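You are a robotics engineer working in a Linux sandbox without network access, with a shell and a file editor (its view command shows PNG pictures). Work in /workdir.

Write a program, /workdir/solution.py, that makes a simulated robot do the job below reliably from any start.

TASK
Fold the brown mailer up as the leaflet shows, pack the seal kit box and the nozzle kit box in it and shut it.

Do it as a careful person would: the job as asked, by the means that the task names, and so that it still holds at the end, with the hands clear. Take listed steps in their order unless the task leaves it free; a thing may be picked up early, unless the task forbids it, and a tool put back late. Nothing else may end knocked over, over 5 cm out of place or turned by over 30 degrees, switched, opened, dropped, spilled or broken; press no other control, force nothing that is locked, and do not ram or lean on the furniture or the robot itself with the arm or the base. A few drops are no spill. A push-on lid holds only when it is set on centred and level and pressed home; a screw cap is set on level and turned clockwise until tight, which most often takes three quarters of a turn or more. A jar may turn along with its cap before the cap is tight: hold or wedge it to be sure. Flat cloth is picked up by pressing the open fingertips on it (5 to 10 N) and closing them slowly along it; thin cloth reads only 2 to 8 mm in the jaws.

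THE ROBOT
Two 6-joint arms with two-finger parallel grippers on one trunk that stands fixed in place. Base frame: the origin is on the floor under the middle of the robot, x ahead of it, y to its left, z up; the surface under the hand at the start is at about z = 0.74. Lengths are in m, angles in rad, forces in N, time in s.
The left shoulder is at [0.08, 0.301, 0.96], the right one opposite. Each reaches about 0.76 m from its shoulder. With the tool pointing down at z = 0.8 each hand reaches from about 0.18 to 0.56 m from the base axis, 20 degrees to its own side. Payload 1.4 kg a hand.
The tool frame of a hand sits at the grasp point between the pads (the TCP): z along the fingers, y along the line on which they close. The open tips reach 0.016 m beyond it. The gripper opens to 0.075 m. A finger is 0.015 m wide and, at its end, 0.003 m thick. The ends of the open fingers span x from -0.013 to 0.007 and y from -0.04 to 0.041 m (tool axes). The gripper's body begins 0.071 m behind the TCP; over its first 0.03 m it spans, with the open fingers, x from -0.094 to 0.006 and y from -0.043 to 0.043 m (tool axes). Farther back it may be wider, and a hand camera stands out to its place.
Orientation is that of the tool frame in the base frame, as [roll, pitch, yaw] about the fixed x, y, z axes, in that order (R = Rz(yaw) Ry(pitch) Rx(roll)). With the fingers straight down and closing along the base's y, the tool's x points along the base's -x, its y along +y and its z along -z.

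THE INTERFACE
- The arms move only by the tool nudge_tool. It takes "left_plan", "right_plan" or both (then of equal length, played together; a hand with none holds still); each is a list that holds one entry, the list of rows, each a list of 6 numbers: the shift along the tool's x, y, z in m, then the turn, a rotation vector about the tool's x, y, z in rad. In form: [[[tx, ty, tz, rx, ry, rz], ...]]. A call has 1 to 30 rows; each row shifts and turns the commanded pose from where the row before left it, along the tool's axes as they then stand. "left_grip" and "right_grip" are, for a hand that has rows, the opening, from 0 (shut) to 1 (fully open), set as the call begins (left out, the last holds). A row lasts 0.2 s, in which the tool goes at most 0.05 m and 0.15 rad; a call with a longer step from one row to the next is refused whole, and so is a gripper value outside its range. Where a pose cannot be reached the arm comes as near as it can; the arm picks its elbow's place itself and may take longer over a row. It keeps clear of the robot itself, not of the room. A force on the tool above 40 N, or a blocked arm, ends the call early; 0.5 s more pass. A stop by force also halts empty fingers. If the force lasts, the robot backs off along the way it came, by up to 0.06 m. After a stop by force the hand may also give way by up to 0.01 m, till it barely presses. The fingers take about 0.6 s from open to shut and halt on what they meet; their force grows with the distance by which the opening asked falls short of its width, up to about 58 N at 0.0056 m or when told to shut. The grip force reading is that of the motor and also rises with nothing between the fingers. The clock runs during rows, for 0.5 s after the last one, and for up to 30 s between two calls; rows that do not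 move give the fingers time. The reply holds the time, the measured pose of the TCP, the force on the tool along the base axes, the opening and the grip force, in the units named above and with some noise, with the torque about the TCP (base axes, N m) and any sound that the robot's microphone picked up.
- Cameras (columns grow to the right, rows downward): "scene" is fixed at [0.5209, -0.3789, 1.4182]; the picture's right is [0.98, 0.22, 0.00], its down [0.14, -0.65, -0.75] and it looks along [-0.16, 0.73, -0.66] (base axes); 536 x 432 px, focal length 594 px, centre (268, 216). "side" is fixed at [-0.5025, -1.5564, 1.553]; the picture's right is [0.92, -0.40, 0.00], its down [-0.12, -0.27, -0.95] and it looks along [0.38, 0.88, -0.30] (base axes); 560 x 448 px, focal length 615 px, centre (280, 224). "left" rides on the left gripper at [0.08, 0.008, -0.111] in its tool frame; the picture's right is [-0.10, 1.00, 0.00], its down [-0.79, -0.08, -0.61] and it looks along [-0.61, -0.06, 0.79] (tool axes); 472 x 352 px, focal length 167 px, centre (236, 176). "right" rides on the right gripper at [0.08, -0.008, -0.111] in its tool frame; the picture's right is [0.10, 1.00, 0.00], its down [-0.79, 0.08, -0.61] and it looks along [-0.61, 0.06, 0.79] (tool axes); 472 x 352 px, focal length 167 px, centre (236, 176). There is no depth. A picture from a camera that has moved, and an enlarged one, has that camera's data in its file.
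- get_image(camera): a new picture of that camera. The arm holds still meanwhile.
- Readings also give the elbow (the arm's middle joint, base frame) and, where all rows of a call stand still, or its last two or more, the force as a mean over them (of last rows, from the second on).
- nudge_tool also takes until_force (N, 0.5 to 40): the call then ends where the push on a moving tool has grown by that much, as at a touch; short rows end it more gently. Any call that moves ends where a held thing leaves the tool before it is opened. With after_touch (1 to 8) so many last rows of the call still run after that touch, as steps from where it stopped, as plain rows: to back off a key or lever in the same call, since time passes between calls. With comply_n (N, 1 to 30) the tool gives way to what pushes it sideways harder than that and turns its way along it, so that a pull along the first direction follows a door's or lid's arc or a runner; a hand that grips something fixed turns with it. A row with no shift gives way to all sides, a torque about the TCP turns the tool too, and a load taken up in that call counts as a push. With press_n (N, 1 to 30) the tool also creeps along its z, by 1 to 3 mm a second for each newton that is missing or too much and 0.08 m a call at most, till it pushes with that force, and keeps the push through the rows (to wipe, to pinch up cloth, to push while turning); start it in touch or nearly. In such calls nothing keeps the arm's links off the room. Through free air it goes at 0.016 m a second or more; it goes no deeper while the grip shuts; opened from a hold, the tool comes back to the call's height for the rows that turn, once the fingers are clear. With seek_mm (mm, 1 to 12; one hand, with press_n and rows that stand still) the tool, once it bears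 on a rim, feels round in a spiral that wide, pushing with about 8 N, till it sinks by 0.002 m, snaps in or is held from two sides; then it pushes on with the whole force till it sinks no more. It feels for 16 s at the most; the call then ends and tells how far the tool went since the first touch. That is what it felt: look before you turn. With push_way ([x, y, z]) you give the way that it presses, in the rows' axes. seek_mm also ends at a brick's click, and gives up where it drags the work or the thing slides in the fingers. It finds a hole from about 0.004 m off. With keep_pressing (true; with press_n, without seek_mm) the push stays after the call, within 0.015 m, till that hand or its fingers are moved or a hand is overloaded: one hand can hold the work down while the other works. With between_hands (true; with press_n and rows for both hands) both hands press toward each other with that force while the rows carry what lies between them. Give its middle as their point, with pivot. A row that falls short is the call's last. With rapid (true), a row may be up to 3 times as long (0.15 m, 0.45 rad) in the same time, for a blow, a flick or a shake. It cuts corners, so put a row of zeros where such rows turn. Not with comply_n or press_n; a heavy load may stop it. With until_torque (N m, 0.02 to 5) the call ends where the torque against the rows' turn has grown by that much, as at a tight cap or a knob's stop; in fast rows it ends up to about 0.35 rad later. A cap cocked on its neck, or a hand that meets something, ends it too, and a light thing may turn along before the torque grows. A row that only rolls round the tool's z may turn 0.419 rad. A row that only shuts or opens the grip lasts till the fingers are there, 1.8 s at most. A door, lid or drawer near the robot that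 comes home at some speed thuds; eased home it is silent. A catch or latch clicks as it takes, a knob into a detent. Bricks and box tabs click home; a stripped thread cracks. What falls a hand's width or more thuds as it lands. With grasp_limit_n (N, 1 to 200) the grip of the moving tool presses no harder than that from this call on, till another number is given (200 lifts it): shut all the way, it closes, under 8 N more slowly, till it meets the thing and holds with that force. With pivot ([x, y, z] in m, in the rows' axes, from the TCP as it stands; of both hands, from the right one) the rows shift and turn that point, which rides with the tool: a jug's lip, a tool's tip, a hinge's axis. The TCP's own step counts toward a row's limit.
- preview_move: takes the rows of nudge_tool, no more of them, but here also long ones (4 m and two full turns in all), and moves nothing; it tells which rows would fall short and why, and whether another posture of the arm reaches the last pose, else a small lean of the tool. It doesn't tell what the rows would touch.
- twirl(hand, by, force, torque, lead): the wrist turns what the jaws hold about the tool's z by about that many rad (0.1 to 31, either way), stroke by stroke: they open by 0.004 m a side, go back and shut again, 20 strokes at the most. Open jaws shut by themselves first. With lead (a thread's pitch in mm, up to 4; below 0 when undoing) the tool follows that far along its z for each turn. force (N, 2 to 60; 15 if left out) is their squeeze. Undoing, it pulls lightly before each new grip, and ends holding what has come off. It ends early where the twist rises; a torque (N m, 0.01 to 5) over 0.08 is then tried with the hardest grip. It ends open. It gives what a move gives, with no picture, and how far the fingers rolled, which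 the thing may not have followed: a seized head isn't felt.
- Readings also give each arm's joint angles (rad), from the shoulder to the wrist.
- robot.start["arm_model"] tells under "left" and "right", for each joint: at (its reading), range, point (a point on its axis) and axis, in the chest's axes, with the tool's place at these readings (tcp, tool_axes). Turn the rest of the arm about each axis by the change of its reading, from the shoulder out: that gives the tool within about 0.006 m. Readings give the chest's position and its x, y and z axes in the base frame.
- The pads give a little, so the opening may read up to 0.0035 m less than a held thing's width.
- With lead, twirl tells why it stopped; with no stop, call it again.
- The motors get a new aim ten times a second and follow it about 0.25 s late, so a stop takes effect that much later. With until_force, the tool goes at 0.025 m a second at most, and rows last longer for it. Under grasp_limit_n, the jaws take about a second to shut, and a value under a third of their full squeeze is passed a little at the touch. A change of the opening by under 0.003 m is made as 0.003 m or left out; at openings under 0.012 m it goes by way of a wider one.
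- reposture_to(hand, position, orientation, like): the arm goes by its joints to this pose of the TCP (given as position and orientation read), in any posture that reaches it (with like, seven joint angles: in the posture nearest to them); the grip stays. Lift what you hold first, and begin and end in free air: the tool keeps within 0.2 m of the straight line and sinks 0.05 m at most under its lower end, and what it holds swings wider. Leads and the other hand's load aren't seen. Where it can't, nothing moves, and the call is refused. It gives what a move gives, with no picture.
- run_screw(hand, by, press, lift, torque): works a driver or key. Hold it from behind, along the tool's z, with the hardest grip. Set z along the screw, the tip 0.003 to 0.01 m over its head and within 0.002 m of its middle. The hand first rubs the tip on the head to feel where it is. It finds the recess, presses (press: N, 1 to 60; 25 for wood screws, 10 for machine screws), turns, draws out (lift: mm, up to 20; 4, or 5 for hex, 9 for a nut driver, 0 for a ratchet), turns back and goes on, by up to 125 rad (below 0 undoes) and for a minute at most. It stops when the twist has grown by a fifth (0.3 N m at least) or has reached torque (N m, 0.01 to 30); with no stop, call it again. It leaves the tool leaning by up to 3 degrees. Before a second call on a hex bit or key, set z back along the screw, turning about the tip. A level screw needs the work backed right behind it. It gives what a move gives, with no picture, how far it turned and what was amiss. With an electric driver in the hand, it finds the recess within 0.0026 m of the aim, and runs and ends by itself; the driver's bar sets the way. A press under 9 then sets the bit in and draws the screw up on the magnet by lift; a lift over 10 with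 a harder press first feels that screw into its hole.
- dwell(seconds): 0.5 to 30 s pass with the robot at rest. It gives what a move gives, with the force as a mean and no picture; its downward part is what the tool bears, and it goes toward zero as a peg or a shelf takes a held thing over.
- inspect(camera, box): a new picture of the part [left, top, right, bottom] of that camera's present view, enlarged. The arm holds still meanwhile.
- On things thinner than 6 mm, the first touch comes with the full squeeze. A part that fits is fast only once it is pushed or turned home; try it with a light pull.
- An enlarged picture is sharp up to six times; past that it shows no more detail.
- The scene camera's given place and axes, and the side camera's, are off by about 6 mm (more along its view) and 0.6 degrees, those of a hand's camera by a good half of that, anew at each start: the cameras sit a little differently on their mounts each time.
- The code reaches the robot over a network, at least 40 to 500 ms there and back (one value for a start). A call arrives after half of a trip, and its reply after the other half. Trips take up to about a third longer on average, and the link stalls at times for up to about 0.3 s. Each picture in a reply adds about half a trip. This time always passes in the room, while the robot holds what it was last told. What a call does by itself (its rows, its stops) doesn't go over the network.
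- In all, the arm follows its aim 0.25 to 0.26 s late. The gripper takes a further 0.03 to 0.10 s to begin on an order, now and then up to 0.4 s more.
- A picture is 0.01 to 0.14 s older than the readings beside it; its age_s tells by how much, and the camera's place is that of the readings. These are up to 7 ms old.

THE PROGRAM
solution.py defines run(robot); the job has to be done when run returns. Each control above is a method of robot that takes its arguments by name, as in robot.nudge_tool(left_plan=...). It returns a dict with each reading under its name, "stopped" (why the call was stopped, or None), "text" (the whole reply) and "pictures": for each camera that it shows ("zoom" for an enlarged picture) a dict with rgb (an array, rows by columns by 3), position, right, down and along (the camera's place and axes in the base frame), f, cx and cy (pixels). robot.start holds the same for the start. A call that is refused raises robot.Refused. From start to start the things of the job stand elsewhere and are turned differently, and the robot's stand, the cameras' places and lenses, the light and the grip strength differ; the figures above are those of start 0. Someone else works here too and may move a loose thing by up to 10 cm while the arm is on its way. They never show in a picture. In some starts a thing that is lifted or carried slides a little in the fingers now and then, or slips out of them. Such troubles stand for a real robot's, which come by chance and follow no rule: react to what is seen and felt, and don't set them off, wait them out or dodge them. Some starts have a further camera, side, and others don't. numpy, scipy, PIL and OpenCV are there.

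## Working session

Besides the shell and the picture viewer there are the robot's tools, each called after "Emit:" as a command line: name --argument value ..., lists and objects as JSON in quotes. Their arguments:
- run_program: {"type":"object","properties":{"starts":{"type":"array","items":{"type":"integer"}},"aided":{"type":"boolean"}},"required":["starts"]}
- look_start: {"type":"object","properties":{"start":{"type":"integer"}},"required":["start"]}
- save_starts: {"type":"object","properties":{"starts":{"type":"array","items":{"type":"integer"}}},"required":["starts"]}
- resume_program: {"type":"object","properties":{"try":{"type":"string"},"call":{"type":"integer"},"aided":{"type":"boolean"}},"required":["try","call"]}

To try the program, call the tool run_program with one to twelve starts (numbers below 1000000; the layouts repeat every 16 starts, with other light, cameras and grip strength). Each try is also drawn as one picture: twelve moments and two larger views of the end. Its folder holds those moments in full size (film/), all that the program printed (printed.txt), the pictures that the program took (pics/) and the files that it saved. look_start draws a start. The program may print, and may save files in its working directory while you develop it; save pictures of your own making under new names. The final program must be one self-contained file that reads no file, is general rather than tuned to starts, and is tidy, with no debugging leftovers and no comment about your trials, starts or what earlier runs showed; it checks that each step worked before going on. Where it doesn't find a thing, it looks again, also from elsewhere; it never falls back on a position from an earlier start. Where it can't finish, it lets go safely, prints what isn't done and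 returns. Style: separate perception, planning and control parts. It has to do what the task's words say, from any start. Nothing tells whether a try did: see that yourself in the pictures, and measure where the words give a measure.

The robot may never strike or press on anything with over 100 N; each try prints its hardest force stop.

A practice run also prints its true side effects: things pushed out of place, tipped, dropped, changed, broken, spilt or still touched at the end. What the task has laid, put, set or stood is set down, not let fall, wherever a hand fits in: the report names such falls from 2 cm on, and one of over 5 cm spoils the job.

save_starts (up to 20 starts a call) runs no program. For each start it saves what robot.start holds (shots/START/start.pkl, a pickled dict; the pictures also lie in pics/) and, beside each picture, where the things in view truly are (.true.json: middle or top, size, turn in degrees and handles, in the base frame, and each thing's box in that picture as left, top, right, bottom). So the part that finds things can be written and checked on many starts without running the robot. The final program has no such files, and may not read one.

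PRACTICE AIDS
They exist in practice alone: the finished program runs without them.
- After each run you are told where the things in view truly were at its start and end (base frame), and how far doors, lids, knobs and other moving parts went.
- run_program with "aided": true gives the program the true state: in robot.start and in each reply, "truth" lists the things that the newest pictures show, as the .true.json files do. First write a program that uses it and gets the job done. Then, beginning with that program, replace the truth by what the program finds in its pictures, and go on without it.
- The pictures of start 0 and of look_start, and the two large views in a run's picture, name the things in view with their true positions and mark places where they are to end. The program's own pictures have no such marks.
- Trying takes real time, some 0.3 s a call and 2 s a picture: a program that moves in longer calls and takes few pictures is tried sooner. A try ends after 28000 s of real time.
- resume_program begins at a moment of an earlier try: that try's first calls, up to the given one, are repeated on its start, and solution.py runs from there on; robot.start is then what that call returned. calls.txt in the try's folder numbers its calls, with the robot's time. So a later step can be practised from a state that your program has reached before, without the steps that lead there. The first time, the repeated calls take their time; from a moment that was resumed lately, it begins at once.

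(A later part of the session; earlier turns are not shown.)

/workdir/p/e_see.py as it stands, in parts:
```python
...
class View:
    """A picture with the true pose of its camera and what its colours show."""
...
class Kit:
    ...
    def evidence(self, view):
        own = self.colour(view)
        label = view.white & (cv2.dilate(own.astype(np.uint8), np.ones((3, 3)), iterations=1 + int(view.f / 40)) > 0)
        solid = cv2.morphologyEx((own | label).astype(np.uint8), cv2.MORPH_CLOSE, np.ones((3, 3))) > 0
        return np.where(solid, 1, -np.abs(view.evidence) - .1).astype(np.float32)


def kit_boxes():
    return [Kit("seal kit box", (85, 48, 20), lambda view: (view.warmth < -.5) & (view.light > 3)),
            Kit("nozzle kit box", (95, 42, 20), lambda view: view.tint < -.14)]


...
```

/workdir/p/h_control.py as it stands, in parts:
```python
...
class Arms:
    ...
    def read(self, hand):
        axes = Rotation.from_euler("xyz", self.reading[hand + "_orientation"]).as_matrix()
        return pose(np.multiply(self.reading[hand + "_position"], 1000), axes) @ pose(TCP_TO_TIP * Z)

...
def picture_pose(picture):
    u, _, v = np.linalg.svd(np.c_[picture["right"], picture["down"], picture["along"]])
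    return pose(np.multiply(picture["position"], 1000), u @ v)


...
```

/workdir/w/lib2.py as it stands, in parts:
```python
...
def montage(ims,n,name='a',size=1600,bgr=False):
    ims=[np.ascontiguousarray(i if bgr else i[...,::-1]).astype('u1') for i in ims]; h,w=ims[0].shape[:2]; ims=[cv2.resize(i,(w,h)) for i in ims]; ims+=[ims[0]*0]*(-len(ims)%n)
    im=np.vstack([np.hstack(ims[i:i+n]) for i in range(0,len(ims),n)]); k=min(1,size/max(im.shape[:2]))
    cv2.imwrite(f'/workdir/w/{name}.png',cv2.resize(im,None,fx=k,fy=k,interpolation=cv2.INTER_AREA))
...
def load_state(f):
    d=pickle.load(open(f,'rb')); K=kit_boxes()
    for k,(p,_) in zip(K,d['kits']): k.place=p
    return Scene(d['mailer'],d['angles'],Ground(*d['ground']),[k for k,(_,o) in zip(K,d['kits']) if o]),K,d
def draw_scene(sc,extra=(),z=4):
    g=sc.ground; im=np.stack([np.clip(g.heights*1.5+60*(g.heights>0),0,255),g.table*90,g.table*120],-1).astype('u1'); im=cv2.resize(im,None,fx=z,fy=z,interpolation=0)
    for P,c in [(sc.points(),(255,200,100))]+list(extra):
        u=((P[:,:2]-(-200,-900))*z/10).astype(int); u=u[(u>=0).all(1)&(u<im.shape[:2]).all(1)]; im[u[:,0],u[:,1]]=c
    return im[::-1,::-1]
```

Emit:
run_program --starts '[16,18,20,21,26,27,28,29,30,31]' --aided true

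```text
start 16: the program ran to its end; ended at 101 s after 45 calls; force stops 0; side effects: none; picture: runs/069_start16/film.png
truly, at the start (base frame, m): brown mailer middle [0.406, 0.284, 0.741], turned -25.0 degrees; seal kit box middle [0.231, 0.576, 0.75], turned 82.0 degrees; brown mailer inside top [0.408, 0.288, 0.743], turned -25.0 degrees; nozzle kit box middle [0.239, 0.028, 0.75], turned 35.0 degrees; brown mailer left wall top middle [0.266, 0.349, 0.741], turned to -0.0 degrees (shut 90.0, open 0.0); brown mailer left inner wall middle [0.235, 0.363, 0.741], turned to -0.0 degrees (shut 90.0, open 0.0); brown mailer left outer wall middle [0.297, 0.334, 0.741], turned to -0.0 degrees (shut 90.0, open 0.0); port cap middle [0.322, -0.073, 0.751], turned -90.0 degrees; brown mailer left back ear middle [0.343, 0.403, 0.741], turned to 0.0 degrees (shut 90.0, open 0.0); brown mailer left front ear middle [0.274, 0.255, 0.741], turned to -0.0 degrees (shut 90.0, open 0.0); inlet valve middle [0.39, -0.083, 0.753], turned -90.0 degrees; port cap middle [0.322, -0.135, 0.751], turned -90.0 degrees; brown mailer left lid wing middle [0.384, 0.475, 0.741], turned to 0.0 degrees (shut 90.0, open 0.0); brown mailer back wall middle [0.441, 0.359, 0.741], turned to -0.0 degrees (shut 90.0, open 0.0); inlet valve middle [0.45, -0.083, 0.753], turned -65.0 degrees; brown mailer front wall middle [0.372, 0.209, 0.741], turned to 0.0 degrees (shut 90.0, open 0.0)
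truly, at the end (base frame, m): brown mailer middle [0.406, 0.284, 0.741], turned -25.0 degrees; seal kit box middle [0.231, 0.576, 0.75], turned 82.0 degrees; brown mailer inside top [0.408, 0.288, 0.743], turned -25.0 degrees; nozzle kit box middle [0.239, 0.028, 0.75], turned 35.0 degrees; inlet valve middle [0.39, -0.083, 0.753], turned -90.0 degrees; inlet valve middle [0.45, -0.083, 0.753], turned -65.0 degrees; port cap middle [0.322, -0.073, 0.751], turned -90.0 degrees; inlet valve middle [0.51, -0.083, 0.753], turned -40.0 degrees; port cap middle [0.322, -0.135, 0.751], turned -90.0 degrees; port cap middle [0.322, -0.197, 0.751], turned -90.0 degrees; brown mailer right front ear middle [0.47, 0.165, 0.741], turned to -0.0 degrees (shut 90.0, open 0.0); brown mailer left lid wing middle [0.384, 0.475, 0.741], turned to 0.0 degrees (shut 90.0, open 0.0); brown mailer front wall middle [0.372, 0.209, 0.741], turned to 0.0 degrees (shut 90.0, open 0.0); brown mailer right outer wall middle [0.515, 0.234, 0.741], turned to -0.0 degrees (shut 90.0, open 0.0); brown mailer right wall top middle [0.547, 0.219, 0.741], turned to -0.0 degrees (shut 90.0, open 0.0); leaflet middle [0.709, -0.178, 0.873], turned -90.0 degrees
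truly, parts that move: brown mailer left wall top turns from 90 (shut) to 0 (open) degrees: -0 at the start, -0 to -0 on the way, -0 at the end; brown mailer left inner wall turns from 90 (shut) to 0 (open) degrees: -0 at the start, -0 to -0 on the way, -0 at the end; brown mailer left outer wall turns from 90 (shut) to 0 (open) degrees: -0 at the start, -0 to -0 on the way, -0 at the end; brown mailer left back ear turns from 90 (shut) to 0 (open) degrees: 0 at the start, 0 to 0 on the way, 0 at the end; brown mailer left front ear turns from 90 (shut) to 0 (open) degrees: -0 at the start, -0 to -0 on the way, -0 at the end; brown mailer left lid wing turns from 90 (shut) to 0 (open) degrees: 0 at the start, 0 to 0 on the way, 0 at the end; brown mailer back wall turns from 90 (shut) to 0 (open) degrees: -0 at the start, -0 to -0 on the way, -0 at the end; brown mailer front wall turns from 90 (shut) to 0 (open) degrees: 0 at the start, 0 to 0 on the way, 0 at the end

start 18: the program ran to its end; ended at 97 s after 52 calls; force stops 0; side effects: none; picture: runs/069_start18/film.png
truly, at the start (base frame, m): brown mailer middle [0.31, 0.203, 0.741], turned -176.0 degrees; seal kit box middle [0.425, 0.413, 0.75], turned 139.0 degrees; brown mailer inside top [0.31, 0.199, 0.743], turned -176.0 degrees; nozzle kit box middle [0.364, -0.089, 0.75], turned 3.0 degrees; brown mailer right lid wing middle [0.222, 0.032, 0.741], turned to 0.0 degrees (shut 90.0, open 0.0); brown mailer lid middle [0.322, 0.039, 0.741], turned to -0.0 degrees (shut 90.0, open 0.0); brown mailer right back ear middle [0.208, 0.114, 0.741], turned to 0.0 degrees (shut 90.0, open 0.0); brown mailer back wall middle [0.316, 0.12, 0.741], turned to -0.0 degrees (shut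 90.0, open 0.0); brown mailer tuck flap middle [0.327, -0.038, 0.741], turned to -0.0 degrees (shut 90.0, open 0.0); brown mailer left lid wing middle [0.422, 0.047, 0.741], turned to 0.0 degrees (shut 90.0, open 0.0); brown mailer right outer wall middle [0.19, 0.194, 0.741], turned to -0.0 degrees (shut 90.0, open 0.0); brown mailer front wall middle [0.303, 0.286, 0.741], turned to 0.0 degrees (shut 90.0, open 0.0); brown mailer right wall top middle [0.155, 0.192, 0.741], turned to -0.0 degrees (shut 90.0, open 0.0); brown mailer left back ear middle [0.423, 0.13, 0.741], turned to 0.0 degrees (shut 90.0, open 0.0); brown mailer left front ear middle [0.411, 0.292, 0.741], turned to -0.0 degrees (shut 90.0, open 0.0); brown mailer right inner wall middle [0.121, 0.189, 0.741], turned to -0.0 degrees (shut 90.0, open 0.0)
truly, at the end (base frame, m): brown mailer middle [0.31, 0.203, 0.741], turned -176.0 degrees; seal kit box middle [0.425, 0.413, 0.75], turned 139.0 degrees; brown mailer inside top [0.31, 0.199, 0.743], turned -176.0 degrees; nozzle kit box middle [0.364, -0.089, 0.75], turned 3.0 degrees; port cap middle [0.322, -0.235, 0.751], turned -90.0 degrees; port cap middle [0.322, -0.173, 0.751], turned -90.0 degrees; port cap middle [0.322, -0.297, 0.751], turned -90.0 degrees; inlet valve middle [0.39, -0.183, 0.753], turned -90.0 degrees; port cap middle [0.322, -0.359, 0.751], turned -90.0 degrees; inlet valve middle [0.45, -0.183, 0.753], turned -65.0 degrees; brown mailer tuck flap middle [0.327, -0.038, 0.741], turned to -0.0 degrees (shut 90.0, open 0.0); port cap middle [0.322, -0.421, 0.751], turned -90.0 degrees; inlet valve middle [0.51, -0.183, 0.753], turned -40.0 degrees; brown mailer front wall middle [0.303, 0.286, 0.741], turned to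 0.0 degrees (shut 90.0, open 0.0); brown mailer right front ear middle [0.196, 0.276, 0.741], turned to -0.0 degrees (shut 90.0, open 0.0); port cap middle [0.322, -0.483, 0.751], turned -90.0 degrees
truly, parts that move: brown mailer right lid wing turns from 90 (shut) to 0 (open) degrees: 0 at the start, 0 to 0 on the way, 0 at the end; brown mailer lid turns from 90 (shut) to 0 (open) degrees: -0 at the start, -0 to -0 on the way, -0 at the end; brown mailer right back ear turns from 90 (shut) to 0 (open) degrees: 0 at the start, 0 to 0 on the way, 0 at the end; brown mailer back wall turns from 90 (shut) to 0 (open) degrees: -0 at the start, -0 to -0 on the way, -0 at the end; brown mailer tuck flap turns from 90 (shut) to 0 (open) degrees: -0 at the start, -0 to -0 on the way, -0 at the end; brown mailer left lid wing turns from 90 (shut) to 0 (open) degrees: 0 at the start, 0 to 0 on the way, 0 at the end; brown mailer right outer wall turns from 90 (shut) to 0 (open) degrees: -0 at the start, -0 to -0 on the way, -0 at the end; brown mailer front wall turns from 90 (shut) to 0 (open) degrees: 0 at the start, 0 to 0 on the way, 0 at the end

start 20: the program ran to its end; ended at 80 s after 49 calls; force stops 0; side effects: none; picture: runs/069_start20/film.png
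truly, at the start (base frame, m): brown mailer middle [0.352, 0.315, 0.741], turned -125.0 degrees; seal kit box middle [0.584, 0.561, 0.75], turned 178.0 degrees; brown mailer inside top [0.355, 0.312, 0.743], turned -125.0 degrees; nozzle kit box middle [0.484, 0.04, 0.75], turned -52.0 degrees; port cap middle [0.372, -0.321, 0.751], turned -90.0 degrees; port cap middle [0.372, -0.383, 0.751], turned -90.0 degrees; port cap middle [0.372, -0.259, 0.751], turned -90.0 degrees; outlet valve middle [0.44, -0.373, 0.753], turned -90.0 degrees; port cap middle [0.372, -0.197, 0.751], turned -90.0 degrees; outlet valve middle [0.5, -0.373, 0.753], turned -65.0 degrees; port cap middle [0.372, -0.135, 0.751], turned -90.0 degrees; outlet valve middle [0.56, -0.373, 0.753], turned -40.0 degrees; port cap middle [0.372, -0.073, 0.751], turned -90.0 degrees; brown mailer left front ear middle [0.346, 0.449, 0.741], turned to -0.0 degrees (shut 90.0, open 0.0); inlet valve middle [0.44, -0.083, 0.753], turned -90.0 degrees; brown mailer front wall middle [0.284, 0.362, 0.741], turned to 0.0 degrees (shut 90.0, open 0.0)
truly, at the end (base frame, m): brown mailer middle [0.352, 0.315, 0.741], turned -125.0 degrees; seal kit box middle [0.584, 0.561, 0.75], turned 178.0 degrees; brown mailer inside top [0.355, 0.312, 0.743], turned -125.0 degrees; nozzle kit box middle [0.484, 0.04, 0.75], turned -52.0 degrees; port cap middle [0.372, -0.073, 0.751], turned -90.0 degrees; inlet valve middle [0.44, -0.083, 0.753], turned -90.0 degrees; port cap middle [0.372, -0.135, 0.751], turned -90.0 degrees; inlet valve middle [0.5, -0.083, 0.753], turned -65.0 degrees; port cap middle [0.372, -0.197, 0.751], turned -90.0 degrees; inlet valve middle [0.56, -0.083, 0.753], turned -40.0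 degrees; port cap middle [0.372, -0.259, 0.751], turned -90.0 degrees; brown mailer right lid wing middle [0.43, 0.139, 0.741], turned to 0.0 degrees (shut 90.0, open 0.0); brown mailer left front ear middle [0.346, 0.449, 0.741], turned to -0.0 degrees (shut 90.0, open 0.0); brown mailer right back ear middle [0.357, 0.18, 0.741], turned to 0.0 degrees (shut 90.0, open 0.0); port cap middle [0.372, -0.321, 0.751], turned -90.0 degrees; brown mailer right inner wall middle [0.244, 0.16, 0.741], turned to -0.0 degrees (shut 90.0, open 0.0)
truly, parts that move: brown mailer left front ear turns from 90 (shut) to 0 (open) degrees: -0 at the start, -0 to -0 on the way, -0 at the end; brown mailer front wall turns from 90 (shut) to 0 (open) degrees: 0 at the start, 0 to 0 on the way, 0 at the end; brown mailer right lid wing turns from 90 (shut) to 0 (open) degrees: 0 at the start, 0 to 0 on the way, 0 at the end; brown mailer right back ear turns from 90 (shut) to 0 (open) degrees: 0 at the start, 0 to 0 on the way, 0 at the end; brown mailer right inner wall turns from 90 (shut) to 0 (open) degrees: -0 at the start, -0 to -0 on the way, -0 at the end; brown mailer right wall top turns from 90 (shut) to 0 (open) degrees: -0 at the start, -0 to -0 on the way, -0 at the end; brown mailer right front ear turns from 90 (shut) to 0 (open) degrees: -0 at the start, -0 to -0 on the way, -0 at the end; brown mailer left outer wall turns from 90 (shut) to 0 (open) degrees: -0 at the start, -0 to -0 on the way, -0 at the end

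start 21: the program ran to its end; ended at 76 s after 50 calls; force stops 0; side effects: none; picture: runs/069_start21/film.png
truly, at the start (base frame, m): brown mailer middle [0.436, -0.169, 0.741], turned -129.0 degrees; seal kit box middle [0.695, -0.013, 0.75], turned 29.0 degrees; brown mailer inside top [0.439, -0.171, 0.743], turned -129.0 degrees; nozzle kit box middle [0.397, -0.498, 0.75], turned -132.0 degrees; port cap middle [0.168, -0.5, 0.751], turned -135.0 degrees; port cap middle [0.124, -0.544, 0.751], turned -135.0 degrees; inlet valve middle [0.253, -0.511, 0.753], turned -135.0 degrees; port cap middle [0.212, -0.456, 0.751], turned -135.0 degrees; port cap middle [0.08, -0.588, 0.751], turned -135.0 degrees; inlet valve middle [0.295, -0.554, 0.753], turned -110.0 degrees; port cap middle [0.036, -0.631, 0.751], turned -135.0 degrees; inlet valve middle [0.338, -0.596, 0.753], turned -85.0 degrees; outlet valve middle [0.09, -0.759, 0.753], turned -110.0 degrees; outlet valve middle [0.133, -0.801, 0.753], turned -85.0 degrees; brown mailer right inner wall middle [0.318, -0.316, 0.741], turned to -0.0 degrees (shut 90.0, open 0.0); leaflet middle [0.411, -0.804, 0.873], turned -135.0 degrees
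truly, at the end (base frame, m): brown mailer middle [0.436, -0.169, 0.741], turned -129.0 degrees; seal kit box middle [0.695, -0.013, 0.75], turned 29.0 degrees; brown mailer inside top [0.439, -0.171, 0.743], turned -129.0 degrees; nozzle kit box middle [0.397, -0.498, 0.75], turned -132.0 degrees; inlet valve middle [0.295, -0.554, 0.753], turned -110.0 degrees; inlet valve middle [0.338, -0.596, 0.753], turned -85.0 degrees; inlet valve middle [0.253, -0.511, 0.753], turned -135.0 degrees; port cap middle [0.212, -0.456, 0.751], turned -135.0 degrees; port cap middle [0.168, -0.5, 0.751], turned -135.0 degrees; port cap middle [0.124, -0.544, 0.751], turned -135.0 degrees; leaflet middle [0.411, -0.804, 0.873], turned -135.0 degrees; brown mailer left front ear middle [0.44, -0.034, 0.741], turned to -0.0 degrees (shut 90.0, open 0.0); brown mailer left inner wall middle [0.554, -0.021, 0.741], turned to -0.0 degrees (shut 90.0, open 0.0); port cap middle [0.08, -0.588, 0.751], turned -135.0 degrees; brown mailer right inner wall middle [0.318, -0.316, 0.741], turned to -0.0 degrees (shut 90.0, open 0.0); brown mailer left wall top middle [0.533, -0.048, 0.741], turned to -0.0 degrees (shut 90.0, open 0.0)
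truly, parts that move: brown mailer right inner wall turns from 90 (shut) to 0 (open) degrees: -0 at the start, -0 to -0 on the way, -0 at the end; brown mailer right lid wing turns from 90 (shut) to 0 (open) degrees: 0 at the start, 0 to 0 on the way, 0 at the end; brown mailer right back ear turns from 90 (shut) to 0 (open) degrees: 0 at the start, 0 to 0 on the way, 0 at the end; brown mailer right wall top turns from 90 (shut) to 0 (open) degrees: -0 at the start, -0 to -0 on the way, -0 at the end; brown mailer right outer wall turns from 90 (shut) to 0 (open) degrees: -0 at the start, -0 to -0 on the way, -0 at the end; brown mailer front wall turns from 90 (shut) to 0 (open) degrees: 0 at the start, 0 to 0 on the way, 0 at the end; brown mailer left front ear turns from 90 (shut) to 0 (open) degrees: -0 at the start, -0 to -0 on the way, -0 at the end; brown mailer right front ear turns from 90 (shut) to 0 (open) degrees: -0 at the start, -0 to -0 on the way, -0 at the end

start 26: the program ran to its end; ended at 85 s after 51 calls; force stops 0; side effects: none; picture: runs/069_start26/film.png
truly, at the start (base frame, m): brown mailer middle [0.394, -0.023, 0.741], turned -138.0 degrees; seal kit box middle [0.716, 0.03, 0.75], turned -102.0 degrees; brown mailer inside top [0.397, -0.026, 0.743], turned -138.0 degrees; nozzle kit box middle [0.362, -0.282, 0.75], turned 109.0 degrees; brown mailer right back ear middle [0.369, -0.155, 0.741], turned to 0.0 degrees (shut 90.0, open 0.0); brown mailer right lid wing middle [0.43, -0.212, 0.741], turned to 0.0 degrees (shut 90.0, open 0.0); brown mailer right wall top middle [0.279, -0.126, 0.741], turned to -0.0 degrees (shut 90.0, open 0.0); brown mailer right outer wall middle [0.305, -0.103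, 0.741], turned to -0.0 degrees (shut 90.0, open 0.0); brown mailer right inner wall middle [0.254, -0.149, 0.741], turned to -0.0 degrees (shut 90.0, open 0.0); brown mailer back wall middle [0.45, -0.085, 0.741], turned to -0.0 degrees (shut 90.0, open 0.0); brown mailer lid middle [0.504, -0.145, 0.741], turned to -0.0 degrees (shut 90.0, open 0.0); port cap middle [0.176, -0.279, 0.751], turned -135.0 degrees; inlet valve middle [0.217, -0.334, 0.753], turned -135.0 degrees; brown mailer right front ear middle [0.26, -0.034, 0.741], turned to -0.0 degrees (shut 90.0, open 0.0); brown mailer front wall middle [0.339, 0.039, 0.741], turned to 0.0 degrees (shut 90.0, open 0.0); inlet valve middle [0.26, -0.377, 0.753], turned -110.0 degrees
truly, at the end (base frame, m): brown mailer middle [0.394, -0.023, 0.741], turned -138.0 degrees; seal kit box middle [0.716, 0.03, 0.75], turned -102.0 degrees; brown mailer inside top [0.397, -0.026, 0.743], turned -138.0 degrees; nozzle kit box middle [0.362, -0.282, 0.75], turned 109.0 degrees; inlet valve middle [0.26, -0.377, 0.753], turned -110.0 degrees; inlet valve middle [0.302, -0.419, 0.753], turned -85.0 degrees; inlet valve middle [0.217, -0.334, 0.753], turned -135.0 degrees; port cap middle [0.176, -0.279, 0.751], turned -135.0 degrees; leaflet middle [0.375, -0.627, 0.873], turned -135.0 degrees; port cap middle [0.001, -0.455, 0.751], turned -135.0 degrees; brown mailer right lid wing middle [0.43, -0.212, 0.741], turned to 0.0 degrees (shut 90.0, open 0.0); brown mailer right inner wall middle [0.254, -0.149, 0.741], turned to -0.0 degrees (shut 90.0, open 0.0); brown mailer left front ear middle [0.42, 0.11, 0.741], turned to -0.0 degrees (shut 90.0, open 0.0); brown mailer right back ear middle [0.369, -0.155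, 0.741], turned to 0.0 degrees (shut 90.0, open 0.0); brown mailer right wall top middle [0.279, -0.126, 0.741], turned to -0.0 degrees (shut 90.0, open 0.0); brown mailer left inner wall middle [0.535, 0.103, 0.741], turned to -0.0 degrees (shut 90.0, open 0.0)
truly, parts that move: brown mailer right back ear turns from 90 (shut) to 0 (open) degrees: 0 at the start, 0 to 0 on the way, 0 at the end; brown mailer right lid wing turns from 90 (shut) to 0 (open) degrees: 0 at the start, 0 to 0 on the way, 0 at the end; brown mailer right wall top turns from 90 (shut) to 0 (open) degrees: -0 at the start, -0 to -0 on the way, -0 at the end; brown mailer right outer wall turns from 90 (shut) to 0 (open) degrees: -0 at the start, -0 to -0 on the way, -0 at the end; brown mailer right inner wall turns from 90 (shut) to 0 (open) degrees: -0 at the start, -0 to -0 on the way, -0 at the end; brown mailer back wall turns from 90 (shut) to 0 (open) degrees: -0 at the start, -0 to -0 on the way, -0 at the end; brown mailer lid turns from 90 (shut) to 0 (open) degrees: -0 at the start, -0 to -0 on the way, -0 at the end; brown mailer right front ear turns from 90 (shut) to 0 (open) degrees: -0 at the start, -0 to -0 on the way, -0 at the end

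start 27: the program ran to its end; ended at 94 s after 50 calls; force stops 0; side effects: none; picture: runs/069_start27/film.png
truly, at the start (base frame, m): brown mailer middle [0.449, -0.105, 0.741], turned -113.0 degrees; seal kit box middle [0.654, 0.118, 0.75], turned -130.0 degrees; brown mailer inside top [0.452, -0.107, 0.743], turned -113.0 degrees; nozzle kit box middle [0.352, -0.377, 0.75], turned -75.0 degrees; brown mailer right front ear middle [0.332, -0.173, 0.741], turned to -0.0 degrees (shut 90.0, open 0.0); brown mailer right wall top middle [0.389, -0.248, 0.741], turned to -0.0 degrees (shut 90.0, open 0.0); brown mailer right outer wall middle [0.403, -0.216, 0.741], turned to -0.0 degrees (shut 90.0, open 0.0); brown mailer right inner wall middle [0.376, -0.279, 0.741], turned to -0.0 degrees (shut 90.0, open 0.0); brown mailer front wall middle [0.372, -0.073, 0.741], turned to 0.0 degrees (shut 90.0, open 0.0); brown mailer right back ear middle [0.483, -0.236, 0.741], turned to 0.0 degrees (shut 90.0, open 0.0); port cap middle [0.211, -0.385, 0.751], turned -135.0 degrees; brown mailer back wall middle [0.526, -0.137, 0.741], turned to -0.0 degrees (shut 90.0, open 0.0); inlet valve middle [0.252, -0.441, 0.753], turned -135.0 degrees; brown mailer right lid wing middle [0.562, -0.261, 0.741], turned to 0.0 degrees (shut 90.0, open 0.0); brown mailer left front ear middle [0.415, 0.025, 0.741], turned to -0.0 degrees (shut 90.0, open 0.0); port cap middle [0.168, -0.429, 0.751], turned -135.0 degrees
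truly, at the end (base frame, m): brown mailer middle [0.449, -0.105, 0.741], turned -113.0 degrees; seal kit box middle [0.654, 0.118, 0.75], turned -130.0 degrees; brown mailer inside top [0.452, -0.107, 0.743], turned -113.0 degrees; nozzle kit box middle [0.352, -0.377, 0.75], turned -75.0 degrees; inlet valve middle [0.337, -0.525, 0.753], turned -85.0 degrees; inlet valve middle [0.295, -0.483, 0.753], turned -110.0 degrees; inlet valve middle [0.252, -0.441, 0.753], turned -135.0 degrees; brown mailer left inner wall middle [0.521, 0.069, 0.741], turned to -0.0 degrees (shut 90.0, open 0.0); port cap middle [0.211, -0.385, 0.751], turned -135.0 degrees; brown mailer right inner wall middle [0.376, -0.279, 0.741], turned to -0.0 degrees (shut 90.0, open 0.0); brown mailer left wall top middle [0.508, 0.038, 0.741], turned to -0.0 degrees (shut 90.0, open 0.0); port cap middle [0.168, -0.429, 0.751], turned -135.0 degrees; brown mailer left front ear middle [0.415, 0.025, 0.741], turned to -0.0 degrees (shut 90.0, open 0.0); brown mailer right wall top middle [0.389, -0.248, 0.741], turned to -0.0 degrees (shut 90.0, open 0.0); leaflet middle [0.411, -0.733, 0.873], turned -135.0 degrees; brown mailer left outer wall middle [0.495, 0.006, 0.741], turned to -0.0 degrees (shut 90.0, open 0.0)
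truly, parts that move: brown mailer right front ear turns from 90 (shut) to 0 (open) degrees: -0 at the start, -0 to -0 on the way, -0 at the end; brown mailer right wall top turns from 90 (shut) to 0 (open) degrees: -0 at the start, -0 to -0 on the way, -0 at the end; brown mailer right outer wall turns from 90 (shut) to 0 (open) degrees: -0 at the start, -0 to -0 on the way, -0 at the end; brown mailer right inner wall turns from 90 (shut) to 0 (open) degrees: -0 at the start, -0 to -0 on the way, -0 at the end; brown mailer front wall turns from 90 (shut) to 0 (open) degrees: 0 at the start, 0 to 0 on the way, 0 at the end; brown mailer right back ear turns from 90 (shut) to 0 (open) degrees: 0 at the start, 0 to 0 on the way, 0 at the end; brown mailer back wall turns from 90 (shut) to 0 (open) degrees: -0 at the start, -0 to -0 on the way, -0 at the end; brown mailer right lid wing turns from 90 (shut) to 0 (open) degrees: 0 at the start, 0 to 0 on the way, 0 at the end

start 28: the program ran to its end; ended at 87 s after 51 calls; force stops 0; side effects: none; picture: runs/069_start28/film.png
truly, at the start (base frame, m): brown mailer middle [0.365, -0.034, 0.741], turned -156.0 degrees; seal kit box middle [0.655, 0.134, 0.75], turned -140.0 degrees; brown mailer inside top [0.367, -0.038, 0.743], turned -156.0 degrees; nozzle kit box middle [0.353, -0.342, 0.75], turned 102.0 degrees; brown mailer right back ear middle [0.301, -0.153, 0.741], turned to 0.0 degrees (shut 90.0, open 0.0); brown mailer right lid wing middle [0.342, -0.225, 0.741], turned to 0.0 degrees (shut 90.0, open 0.0); brown mailer right outer wall middle [0.256, -0.084, 0.741], turned to -0.0 degrees (shut 90.0, open 0.0); brown mailer right wall top middle [0.224, -0.098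, 0.741], turned to -0.0 degrees (shut 90.0, open 0.0); brown mailer right inner wall middle [0.193, -0.112, 0.741], turned to -0.0 degrees (shut 90.0, open 0.0); brown mailer back wall middle [0.399, -0.11, 0.741], turned to -0.0 degrees (shut 90.0, open 0.0); brown mailer lid middle [0.433, -0.184, 0.741], turned to -0.0 degrees (shut 90.0, open 0.0); port cap middle [0.176, -0.279, 0.751], turned -135.0 degrees; inlet valve middle [0.217, -0.334, 0.753], turned -135.0 degrees; brown mailer right front ear middle [0.233, -0.005, 0.741], turned to -0.0 degrees (shut 90.0, open 0.0); brown mailer tuck flap middle [0.465, -0.255, 0.741], turned to -0.0 degrees (shut 90.0, open 0.0); inlet valve middle [0.26, -0.377, 0.753], turned -110.0 degrees
truly, at the end (base frame, m): brown mailer middle [0.365, -0.034, 0.741], turned -156.0 degrees; seal kit box middle [0.655, 0.134, 0.75], turned -140.0 degrees; brown mailer inside top [0.367, -0.038, 0.743], turned -156.0 degrees; nozzle kit box middle [0.353, -0.342, 0.75], turned 102.0 degrees; inlet valve middle [0.302, -0.419, 0.753], turned -85.0 degrees; inlet valve middle [0.26, -0.377, 0.753], turned -110.0 degrees; inlet valve middle [0.217, -0.334, 0.753], turned -135.0 degrees; leaflet middle [0.375, -0.627, 0.873], turned -135.0 degrees; port cap middle [0.176, -0.279, 0.751], turned -135.0 degrees; outlet valve middle [0.097, -0.624, 0.753], turned -85.0 degrees; brown mailer right lid wing middle [0.342, -0.225, 0.741], turned to 0.0 degrees (shut 90.0, open 0.0); outlet valve middle [0.054, -0.582, 0.753], turned -110.0 degrees; brown mailer left front ear middle [0.429, 0.084, 0.741], turned to -0.0 degrees (shut 90.0, open 0.0); outlet valve middle [0.012, -0.54, 0.753], turned -135.0 degrees; brown mailer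 front wall middle [0.331, 0.041, 0.741], turned to 0.0 degrees (shut 90.0, open 0.0); brown mailer tuck flap middle [0.465, -0.255, 0.741], turned to -0.0 degrees (shut 90.0, open 0.0)
truly, parts that move: brown mailer right back ear turns from 90 (shut) to 0 (open) degrees: 0 at the start, 0 to 0 on the way, 0 at the end; brown mailer right lid wing turns from 90 (shut) to 0 (open) degrees: 0 at the start, 0 to 0 on the way, 0 at the end; brown mailer right outer wall turns from 90 (shut) to 0 (open) degrees: -0 at the start, -0 to -0 on the way, -0 at the end; brown mailer right wall top turns from 90 (shut) to 0 (open) degrees: -0 at the start, -0 to -0 on the way, -0 at the end; brown mailer right inner wall turns from 90 (shut) to 0 (open) degrees: -0 at the start, -0 to -0 on the way, -0 at the end; brown mailer back wall turns from 90 (shut) to 0 (open) degrees: -0 at the start, -0 to -0 on the way, -0 at the end; brown mailer lid turns from 90 (shut) to 0 (open) degrees: -0 at the start, -0 to -0 on the way, -0 at the end; brown mailer right front ear turns from 90 (shut) to 0 (open) degrees: -0 at the start, -0 to -0 on the way, -0 at the end

start 29: the program ran to its end; ended at 85 s after 51 calls; force stops 0; side effects: none; picture: runs/069_start29/film.png
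truly, at the start (base frame, m): brown mailer middle [0.456, -0.078, 0.741], turned -127.0 degrees; seal kit box middle [0.73, -0.025, 0.75], turned -105.0 degrees; brown mailer inside top [0.459, -0.08, 0.743], turned -127.0 degrees; nozzle kit box middle [0.389, -0.31, 0.75], turned 76.0 degrees; brown mailer front wall middle [0.39, -0.028, 0.741], turned to 0.0 degrees (shut 90.0, open 0.0); brown mailer right front ear middle [0.327, -0.115, 0.741], turned to -0.0 degrees (shut 90.0, open 0.0); brown mailer left front ear middle [0.455, 0.057, 0.741], turned to -0.0 degrees (shut 90.0, open 0.0); brown mailer right inner wall middle [0.343, -0.229, 0.741], turned to -0.0 degrees (shut 90.0, open 0.0); brown mailer right wall top middle [0.364, -0.202, 0.741], turned to -0.0 degrees (shut 90.0, open 0.0); port cap middle [0.211, -0.315, 0.751], turned -135.0 degrees; brown mailer right outer wall middle [0.384, -0.174, 0.741], turned to -0.0 degrees (shut 90.0, open 0.0); inlet valve middle [0.252, -0.37, 0.753], turned -135.0 degrees; brown mailer right back ear middle [0.457, -0.213, 0.741], turned to 0.0 degrees (shut 90.0, open 0.0); inlet valve middle [0.295, -0.412, 0.753], turned -110.0 degrees; brown mailer left outer wall middle [0.528, 0.018, 0.741], turned to -0.0 degrees (shut 90.0, open 0.0); port cap middle [0.168, -0.359, 0.751], turned -135.0 degrees
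truly, at the end (base frame, m): brown mailer middle [0.456, -0.078, 0.741], turned -127.0 degrees; seal kit box middle [0.73, -0.025, 0.75], turned -105.0 degrees; brown mailer inside top [0.459, -0.08, 0.743], turned -127.0 degrees; nozzle kit box middle [0.389, -0.31, 0.75], turned 76.0 degrees; inlet valve middle [0.337, -0.455, 0.753], turned -85.0 degrees; inlet valve middle [0.295, -0.412, 0.753], turned -110.0 degrees; inlet valve middle [0.252, -0.37, 0.753], turned -135.0 degrees; leaflet middle [0.411, -0.662, 0.873], turned -135.0 degrees; port cap middle [0.211, -0.315, 0.751], turned -135.0 degrees; brown mailer left front ear middle [0.455, 0.057, 0.741], turned to -0.0 degrees (shut 90.0, open 0.0); port cap middle [0.168, -0.359, 0.751], turned -135.0 degrees; brown mailer right inner wall middle [0.343, -0.229, 0.741], turned to -0.0 degrees (shut 90.0, open 0.0); brown mailer right wall top middle [0.364, -0.202, 0.741], turned to -0.0 degrees (shut 90.0, open 0.0); brown mailer left inner wall middle [0.569, 0.073, 0.741], turned to -0.0 degrees (shut 90.0, open 0.0); brown mailer right back ear middle [0.457, -0.213, 0.741], turned to 0.0 degrees (shut 90.0, open 0.0); brown mailer left wall top middle [0.549, 0.046, 0.741], turned to -0.0 degrees (shut 90.0, open 0.0)
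truly, parts that move: brown mailer front wall turns from 90 (shut) to 0 (open) degrees: 0 at the start, 0 to 0 on the way, 0 at the end; brown mailer right front ear turns from 90 (shut) to 0 (open) degrees: -0 at the start, -0 to -0 on the way, -0 at the end; brown mailer left front ear turns from 90 (shut) to 0 (open) degrees: -0 at the start, -0 to -0 on the way, -0 at the end; brown mailer right inner wall turns from 90 (shut) to 0 (open) degrees: -0 at the start, -0 to -0 on the way, -0 at the end; brown mailer right wall top turns from 90 (shut) to 0 (open) degrees: -0 at the start, -0 to -0 on the way, -0 at the end; brown mailer right outer wall turns from 90 (shut) to 0 (open) degrees: -0 at the start, -0 to -0 on the way, -0 at the end; brown mailer right back ear turns from 90 (shut) to 0 (open) degrees: 0 at the start, 0 to 0 on the way, 0 at the end; brown mailer left outer wall turns from 90 (shut) to 0 (open) degrees: -0 at the start, -0 to -0 on the way, -0 at the end

start 30: the program ran to its end; ended at 93 s after 50 calls; force stops 0; side effects: none; picture: runs/069_start30/film.png
truly, at the start (base frame, m): brown mailer middle [0.284, -0.12, 0.741], turned -137.0 degrees; seal kit box middle [0.557, -0.045, 0.75], turned 123.0 degrees; brown mailer inside top [0.286, -0.123, 0.743], turned -137.0 degrees; nozzle kit box middle [0.236, -0.332, 0.75], turned -7.0 degrees; brown mailer right lid wing middle [0.324, -0.309, 0.741], turned to 0.0 degrees (shut 90.0, open 0.0); brown mailer right back ear middle [0.262, -0.254, 0.741], turned to 0.0 degrees (shut 90.0, open 0.0); inlet valve middle [0.231, -0.49, 0.753], turned -85.0 degrees; brown mailer tuck flap middle [0.45, -0.296, 0.741], turned to -0.0 degrees (shut 90.0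, open 0.0); inlet valve middle [0.189, -0.448, 0.753], turned -110.0 degrees; brown mailer lid middle [0.397, -0.24, 0.741], turned to -0.0 degrees (shut 90.0, open 0.0); inlet valve middle [0.146, -0.405, 0.753], turned -135.0 degrees; brown mailer back wall middle [0.341, -0.181, 0.741], turned to -0.0 degrees (shut 90.0, open 0.0); port cap middle [0.105, -0.35, 0.751], turned -135.0 degrees; brown mailer right wall top middle [0.171, -0.227, 0.741], turned to -0.0 degrees (shut 90.0, open 0.0); brown mailer right outer wall middle [0.196, -0.203, 0.741], turned to -0.0 degrees (shut 90.0, open 0.0); brown mailer right inner wall middle [0.146, -0.25, 0.741], turned to -0.0 degrees (shut 90.0, open 0.0)
truly, at the end (base frame, m): brown mailer middle [0.284, -0.12, 0.741], turned -137.0 degrees; seal kit box middle [0.557, -0.045, 0.75], turned 123.0 degrees; brown mailer inside top [0.286, -0.123, 0.743], turned -137.0 degrees; nozzle kit box middle [0.236, -0.332, 0.75], turned -7.0 degrees; inlet valve middle [0.231, -0.49, 0.753], turned -85.0 degrees; inlet valve middle [0.189, -0.448, 0.753], turned -110.0 degrees; inlet valve middle [0.146, -0.405, 0.753], turned -135.0 degrees; leaflet middle [0.305, -0.698, 0.873], turned -135.0 degrees; port cap middle [0.062, -0.394, 0.751], turned -135.0 degrees; port cap middle [0.105, -0.35, 0.751], turned -135.0 degrees; brown mailer left front ear middle [0.306, 0.013, 0.741], turned to -0.0 degrees (shut 90.0, open 0.0); brown mailer left inner wall middle [0.421, 0.009, 0.741], turned to -0.0 degrees (shut 90.0, open 0.0); brown mailer right lid wing middle [0.324, -0.309, 0.741], turned to 0.0 degrees (shut 90.0, open 0.0); brown mailer left wall top middle [0.396, -0.014, 0.741], turned to -0.0 degrees (shut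 90.0, open 0.0); port cap middle [-0.026, -0.482, 0.751], turned -135.0 degrees; brown mailer left outer wall middle [0.371, -0.038, 0.741], turned to -0.0 degrees (shut 90.0, open 0.0)
truly, parts that move: brown mailer right lid wing turns from 90 (shut) to 0 (open) degrees: 0 at the start, 0 to 0 on the way, 0 at the end; brown mailer right back ear turns from 90 (shut) to 0 (open) degrees: 0 at the start, 0 to 0 on the way, 0 at the end; brown mailer tuck flap turns from 90 (shut) to 0 (open) degrees: -0 at the start, -0 to -0 on the way, -0 at the end; brown mailer lid turns from 90 (shut) to 0 (open) degrees: -0 at the start, -0 to -0 on the way, -0 at the end; brown mailer back wall turns from 90 (shut) to 0 (open) degrees: -0 at the start, -0 to -0 on the way, -0 at the end; brown mailer right wall top turns from 90 (shut) to 0 (open) degrees: -0 at the start, -0 to -0 on the way, -0 at the end; brown mailer right outer wall turns from 90 (shut) to 0 (open) degrees: -0 at the start, -0 to -0 on the way, -0 at the end; brown mailer right inner wall turns from 90 (shut) to 0 (open) degrees: -0 at the start, -0 to -0 on the way, -0 at the end

start 31: the program ran to its end; ended at 87 s after 49 calls; force stops 0; side effects: none; picture: runs/069_start31/film.png
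truly, at the start (base frame, m): brown mailer middle [0.471, -0.102, 0.741], turned -106.0 degrees; seal kit box middle [0.745, 0.119, 0.75], turned 130.0 degrees; brown mailer inside top [0.475, -0.103, 0.743], turned -106.0 degrees; nozzle kit box middle [0.462, -0.394, 0.75], turned 1.0 degrees; brown mailer right front ear middle [0.364, -0.184, 0.741], turned to -0.0 degrees (shut 90.0, open 0.0); brown mailer right wall top middle [0.429, -0.251, 0.741], turned to -0.0 degrees (shut 90.0, open 0.0); brown mailer right outer wall middle [0.439, -0.218, 0.741], turned to -0.0 degrees (shut 90.0, open 0.0); brown mailer right inner wall middle [0.42, -0.284, 0.741], turned to -0.0 degrees (shut 90.0, open 0.0); brown mailer front wall middle [0.392, -0.08, 0.741], turned to 0.0 degrees (shut 90.0, open 0.0); port cap middle [0.247, -0.35, 0.751], turned -135.0 degrees; brown mailer right back ear middle [0.521, -0.228, 0.741], turned to 0.0 degrees (shut 90.0, open 0.0); inlet valve middle [0.288, -0.405, 0.753], turned -135.0 degrees; port cap middle [0.203, -0.394, 0.751], turned -135.0 degrees; brown mailer back wall middle [0.551, -0.125, 0.741], turned to -0.0 degrees (shut 90.0, open 0.0); inlet valve middle [0.33, -0.448, 0.753], turned -110.0 degrees; brown mailer left front ear middle [0.422, 0.023, 0.741], turned to -0.0 degrees (shut 90.0, open 0.0)
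truly, at the end (base frame, m): brown mailer middle [0.471, -0.102, 0.741], turned -106.0 degrees; seal kit box middle [0.745, 0.119, 0.75], turned 130.0 degrees; brown mailer inside top [0.475, -0.103, 0.743], turned -106.0 degrees; nozzle kit box middle [0.462, -0.394, 0.75], turned 1.0 degrees; inlet valve middle [0.373, -0.49, 0.753], turned -85.0 degrees; inlet valve middle [0.33, -0.448, 0.753], turned -110.0 degrees; inlet valve middle [0.288, -0.405, 0.753], turned -135.0 degrees; brown mailer right inner wall middle [0.42, -0.284, 0.741], turned to -0.0 degrees (shut 90.0, open 0.0); brown mailer right wall top middle [0.429, -0.251, 0.741], turned to -0.0 degrees (shut 90.0, open 0.0); leaflet middle [0.446, -0.698, 0.873], turned -135.0 degrees; port cap middle [0.247, -0.35, 0.751], turned -135.0 degrees; brown mailer left inner wall middle [0.523, 0.079, 0.741], turned to -0.0 degrees (shut 90.0, open 0.0); brown mailer right outer wall middle [0.439, -0.218, 0.741], turned to -0.0 degrees (shut 90.0, open 0.0); port cap middle [0.203, -0.394, 0.751], turned -135.0 degrees; brown mailer right back ear middle [0.521, -0.228, 0.741], turned to 0.0 degrees (shut 90.0, open 0.0); brown mailer left wall top middle [0.514, 0.047, 0.741], turned to -0.0 degrees (shut 90.0, open 0.0)
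truly, parts that move: brown mailer right front ear turns from 90 (shut) to 0 (open) degrees: -0 at the start, -0 to -0 on the way, -0 at the end; brown mailer right wall top turns from 90 (shut) to 0 (open) degrees: -0 at the start, -0 to -0 on the way, -0 at the end; brown mailer right outer wall turns from 90 (shut) to 0 (open) degrees: -0 at the start, -0 to -0 on the way, -0 at the end; brown mailer right inner wall turns from 90 (shut) to 0 (open) degrees: -0 at the start, -0 to -0 on the way, -0 at the end; brown mailer front wall turns from 90 (shut) to 0 (open) degrees: 0 at the start, 0 to 0 on the way, 0 at the end; brown mailer right back ear turns from 90 (shut) to 0 (open) degrees: 0 at the start, 0 to 0 on the way, 0 at the end; brown mailer back wall turns from 90 (shut) to 0 (open) degrees: -0 at the start, -0 to -0 on the way, -0 at the end; brown mailer left front ear turns from 90 (shut) to 0 (open) degrees: -0 at the start, -0 to -0 on the way, -0 at the end
```

```bash
cd /workdir; for k in 16 18 20 21 26 27 28 29 30 31; do echo -n "== $k "; grep -v "saved\|^moved\|^frame" runs/069_start$k/log.txt | sed -E 's/residuals.*\] ([0-9])$/res \1/; s/fit_kit (seal|nozzle) kit box \[[^]]*\]/\1/; s/ kit box//' | tr '\n' '|' | sed -E 's/ +/ /g' | cut -c1-460; echo; done; grep -h residuals runs/069_start*/log.txt | cut -c1-150
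cat > /tmp/m.py <<'E'
exec(open('/workdir/w/lib2.py').read())
ims=[]
for f in sorted(glob.glob('/workdir/runs/069_start*/00.st')):
    sc,K,d=load_state(f); ims.append(draw_scene(sc,z=3)[30:330,40:500])
montage(ims,4)
E
python3 /tmp/m.py
```

```text
== 16 blank [402.5 302.5 -24. ] 0.77 ['scene', 'left', 'right']|res 2| seal []| seal []| seal []| seal []| seal []| seal []| seal []| seal []| seal []| seal []|ABORT the seal is not in sight|took 62.82|

== 18 blank [ 317.5 197.5 -177. ] 0.79 ['scene', 'left', 'right']|res 2| seal [92.1 91.9 88. ]| seal [98.3 93. 90.3]| nozzle [93.6 88.1 88.5]| nozzle [96.1 88.7 91.9]|survey took 68.27 sim 89.7|seal error [-0.9 1.5] -0.19|nozzle error [-0.6 -0.8] -0.19|took 68.34|

== 20 blank [ 357.5 327.5 -126. ] 0.91 ['scene', 'left']|res 2| seal []| seal []| seal []| seal []| seal []| seal []| seal [-1.]| seal []| seal [21.9]| seal []|ABORT the seal is not in sight|took 58.81|

== 21 blank [ 437.5 -167.5 -129. ] 0.91 ['scene', 'left', 'right']|res 2| seal [94. 54.4 85.2]| seal [95.7 87.5]| nozzle [90.5 94. ]| nozzle [94.5 94.8]|survey took 59.79 sim 73.1|seal error [-0.9 -2.6] 0.6|nozzle error [ 0.5 -2.8] -0.4|took 59.86|

== 26 blank [ 387.5 -32.5 -138. ] 0.9 ['scene', 'left', 'right']|res 2| seal [92.8 92.1 85.7]| seal [96.2 93.4 86.1]| nozzle [89.4 94.8 88.8]| nozzle [95.2 91.3 93.9]|survey took 63.3 sim 81.8|seal error [ 0.7 -1.4] 0.09|nozzle error [ 0.1 -0.6] -0.41|took 63.39|

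== 27 blank [ 442.5 -112.5 -114. ] 0.88 ['scene', 'left', 'right']|res 2| seal []| seal []| seal [91.2 90.5 84.3]| seal [93.9 94. 86. ]| nozzle [77. 76.3]| nozzle [79.3 79.7]|survey took 67.93 sim 88.3|seal error [ 1.2 -0.3] 0.07|nozzle error [-1.4 1.2] 0.07|took 67.99|

== 28 blank [ 362.5 -37.5 -156. ] 0.91 ['scene', 'left', 'right']|res 2| seal [95.2 85.1 78.9]| seal [95.7 85.2 80. ]| nozzle [95. 95.3 93.9]| nozzle [94. 95.7 96. ]|survey took 63.92 sim 82.4|seal error [1.1 1.1] -0.56|nozzle error [1.2 0.3] -0.56|took 63.99|

== 29 blank [ 462.5 -87.5 -126. ] 0.84 ['scene', 'left', 'right']|res 2| seal [91. 80.2]| seal [96.1 78.9]| nozzle [91.1 86.6]| nozzle [96.9 93.1]|survey took 58.21 sim 81.3|seal error [1.8 0.2] 0.25|nozzle error [1.6 0.9] -0.25|took 58.28|

== 30 blank [ 282.5 -107.5 -138. ] 0.82 ['scene', 'left', 'right']|res 2| seal [93. 52.8]| seal [97.4]| nozzle [94.8 93.5 63.5]| nozzle [95.3 93.5 64.5]|survey took 65.29 sim 86.8|seal error [-0.7 1.1] -0.08|nozzle error [0.1 1.2] -1.08|took 65.39|

== 31 blank [ 452.5 -107.5 -105. ] 0.92 ['scene', 'left', 'right']|res 2| seal [91.7 92.8]| seal [97.2 96.4]| nozzle [93. 86.7]| nozzle [95.3 88.9]|survey took 64.26 sim 82.0|seal error [0.3 1. ] -0.11|nozzle error [0.2 1.4] -0.11|took 64.33|

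residuals [0.8 1.1 2.8 1.1 0.8 1.3 0.6 0.8 1.1] [0.7 1.3 1.2 0.8 1.1 1.1 1.  0.6 1.1] 2
residuals [0.9 3.5 2.8 0.8 1.7 1.4 0.7 1.4 0.9] [1.6 1.9 1.9 0.9 1.2 2.3 3.  1.3 1.3] 2
residuals [0.8 0.6 0.9 1.7 0.7 0.7 1.1 1.  0.5] [1.3 0.8 0.8 0.7 0.7 0.9 0.8 0.9] 2
residuals [0.5 1.1 1.3 1.3 0.6 1.  1.  0.7 0.8] [0.9 1.3 0.9 0.8 0.9 0.7 0.6 1.6 0.5] 2
residuals [0.8 1.  1.1 0.6 0.7 0.7 1.4 0.8 0.8] [1.1 1.7 1.1 1.  1.3 0.9 1.1 1.8 1.4] 2
residuals [0.3 1.3 2.1 1.3 1.7 1.4 1.1 0.6 0.6] [1.3 1.  1.3 1.2 1.7 0.9 1.2 0.6 0.9] 2
residuals [1.4 1.6 0.7 1.2 1.2 1.6 1.  0.7 1.1] [1.3 0.4 0.9 1.8 0.9 0.9 1.6 1.1 1.7] 2
residuals [1.  1.4 2.3 0.9 0.5 0.4 1.5 0.9 1.2] [1.7 1.3 1.  1.  0.8 0.7 1.3 1.  1.3] 2
residuals [1.6 2.2 0.8 1.4 0.6 0.9 0.9 1.  1.1] [1.6 1.5 1.3 0.8 1.8 1.  1.8 1.3 1.2] 2
residuals [1.1 1.  1.1 0.9 1.3 0.6 1.2 1.2 1.2] [0.5 1.  0.6 1.2 0.9 0.8 1.1 1.1 0.8] 2
```

View /workdir/w/a.png

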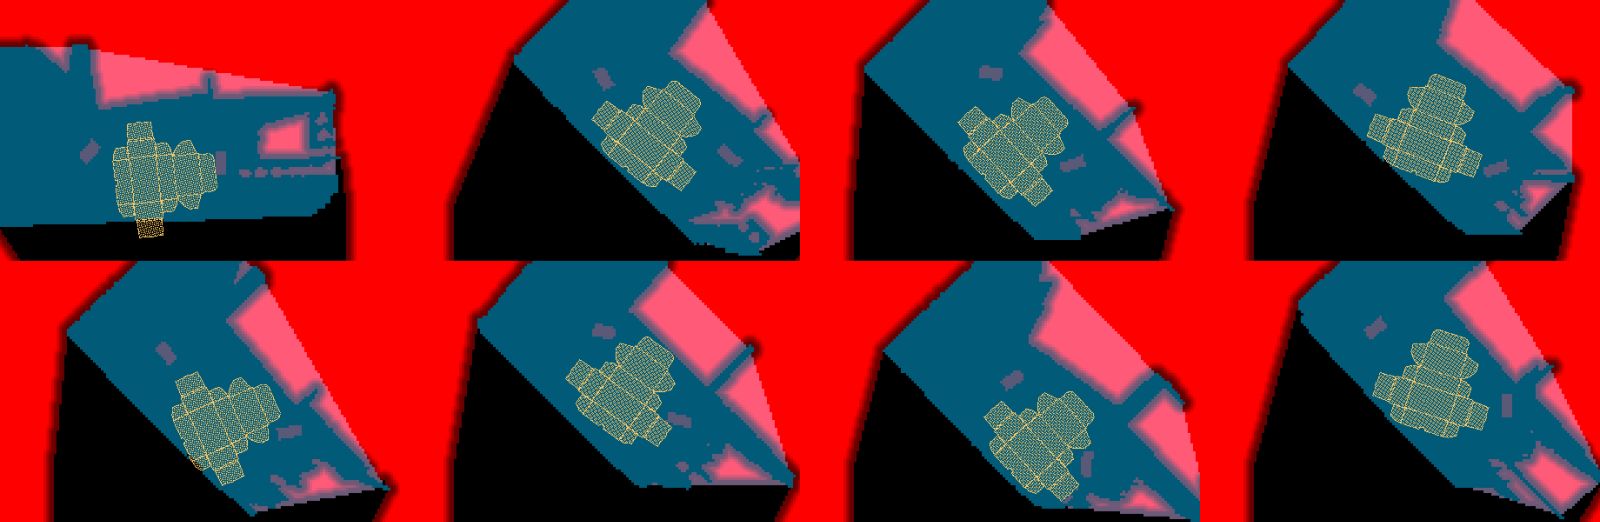

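```bash
cd /workdir; grep fit_kit runs/069_start16/log.txt | cut -c25-80 | sed -n '1~2p'; cat >> w/lib2.py <<'E'
def load_pic(f):
    p=json.load(open(f[:-3]+'json')); p['rgb']=cv2.imread(f)[...,::-1]; v=View(p,picture_pose(p)); v.rgb=p['rgb']; return v
E
cat > /tmp/m.py <<'E'
exec(open('/workdir/w/lib2.py').read())
K=kit_boxes(); ims=[]
for k in (16,20):
    f=sorted(glob.glob(f'/workdir/runs/069_start{k}/pics/*.png')); f=[x for x in f if 'zoom' not in x and 'side' not in x and '000_' not in x]
    for x in f[-6:]:
        v=load_pic(x); im=v.rgb.copy(); im[K[0].evidence(v)>0]=(255,0,255); im[K[0].colour(v)]=(0,255,0); ims.append(im)
montage(ims,4)
E
python3 /tmp/m.py
```

```text
 [ 443.8 -828.8   90. ] []
 [ 451.2 -736.2   90. ] []
 [ 456.2 -643.8   90. ] []
 [ 458.8 -551.2   90. ] []
 [ 471.2 -458.8   90. ] []
```

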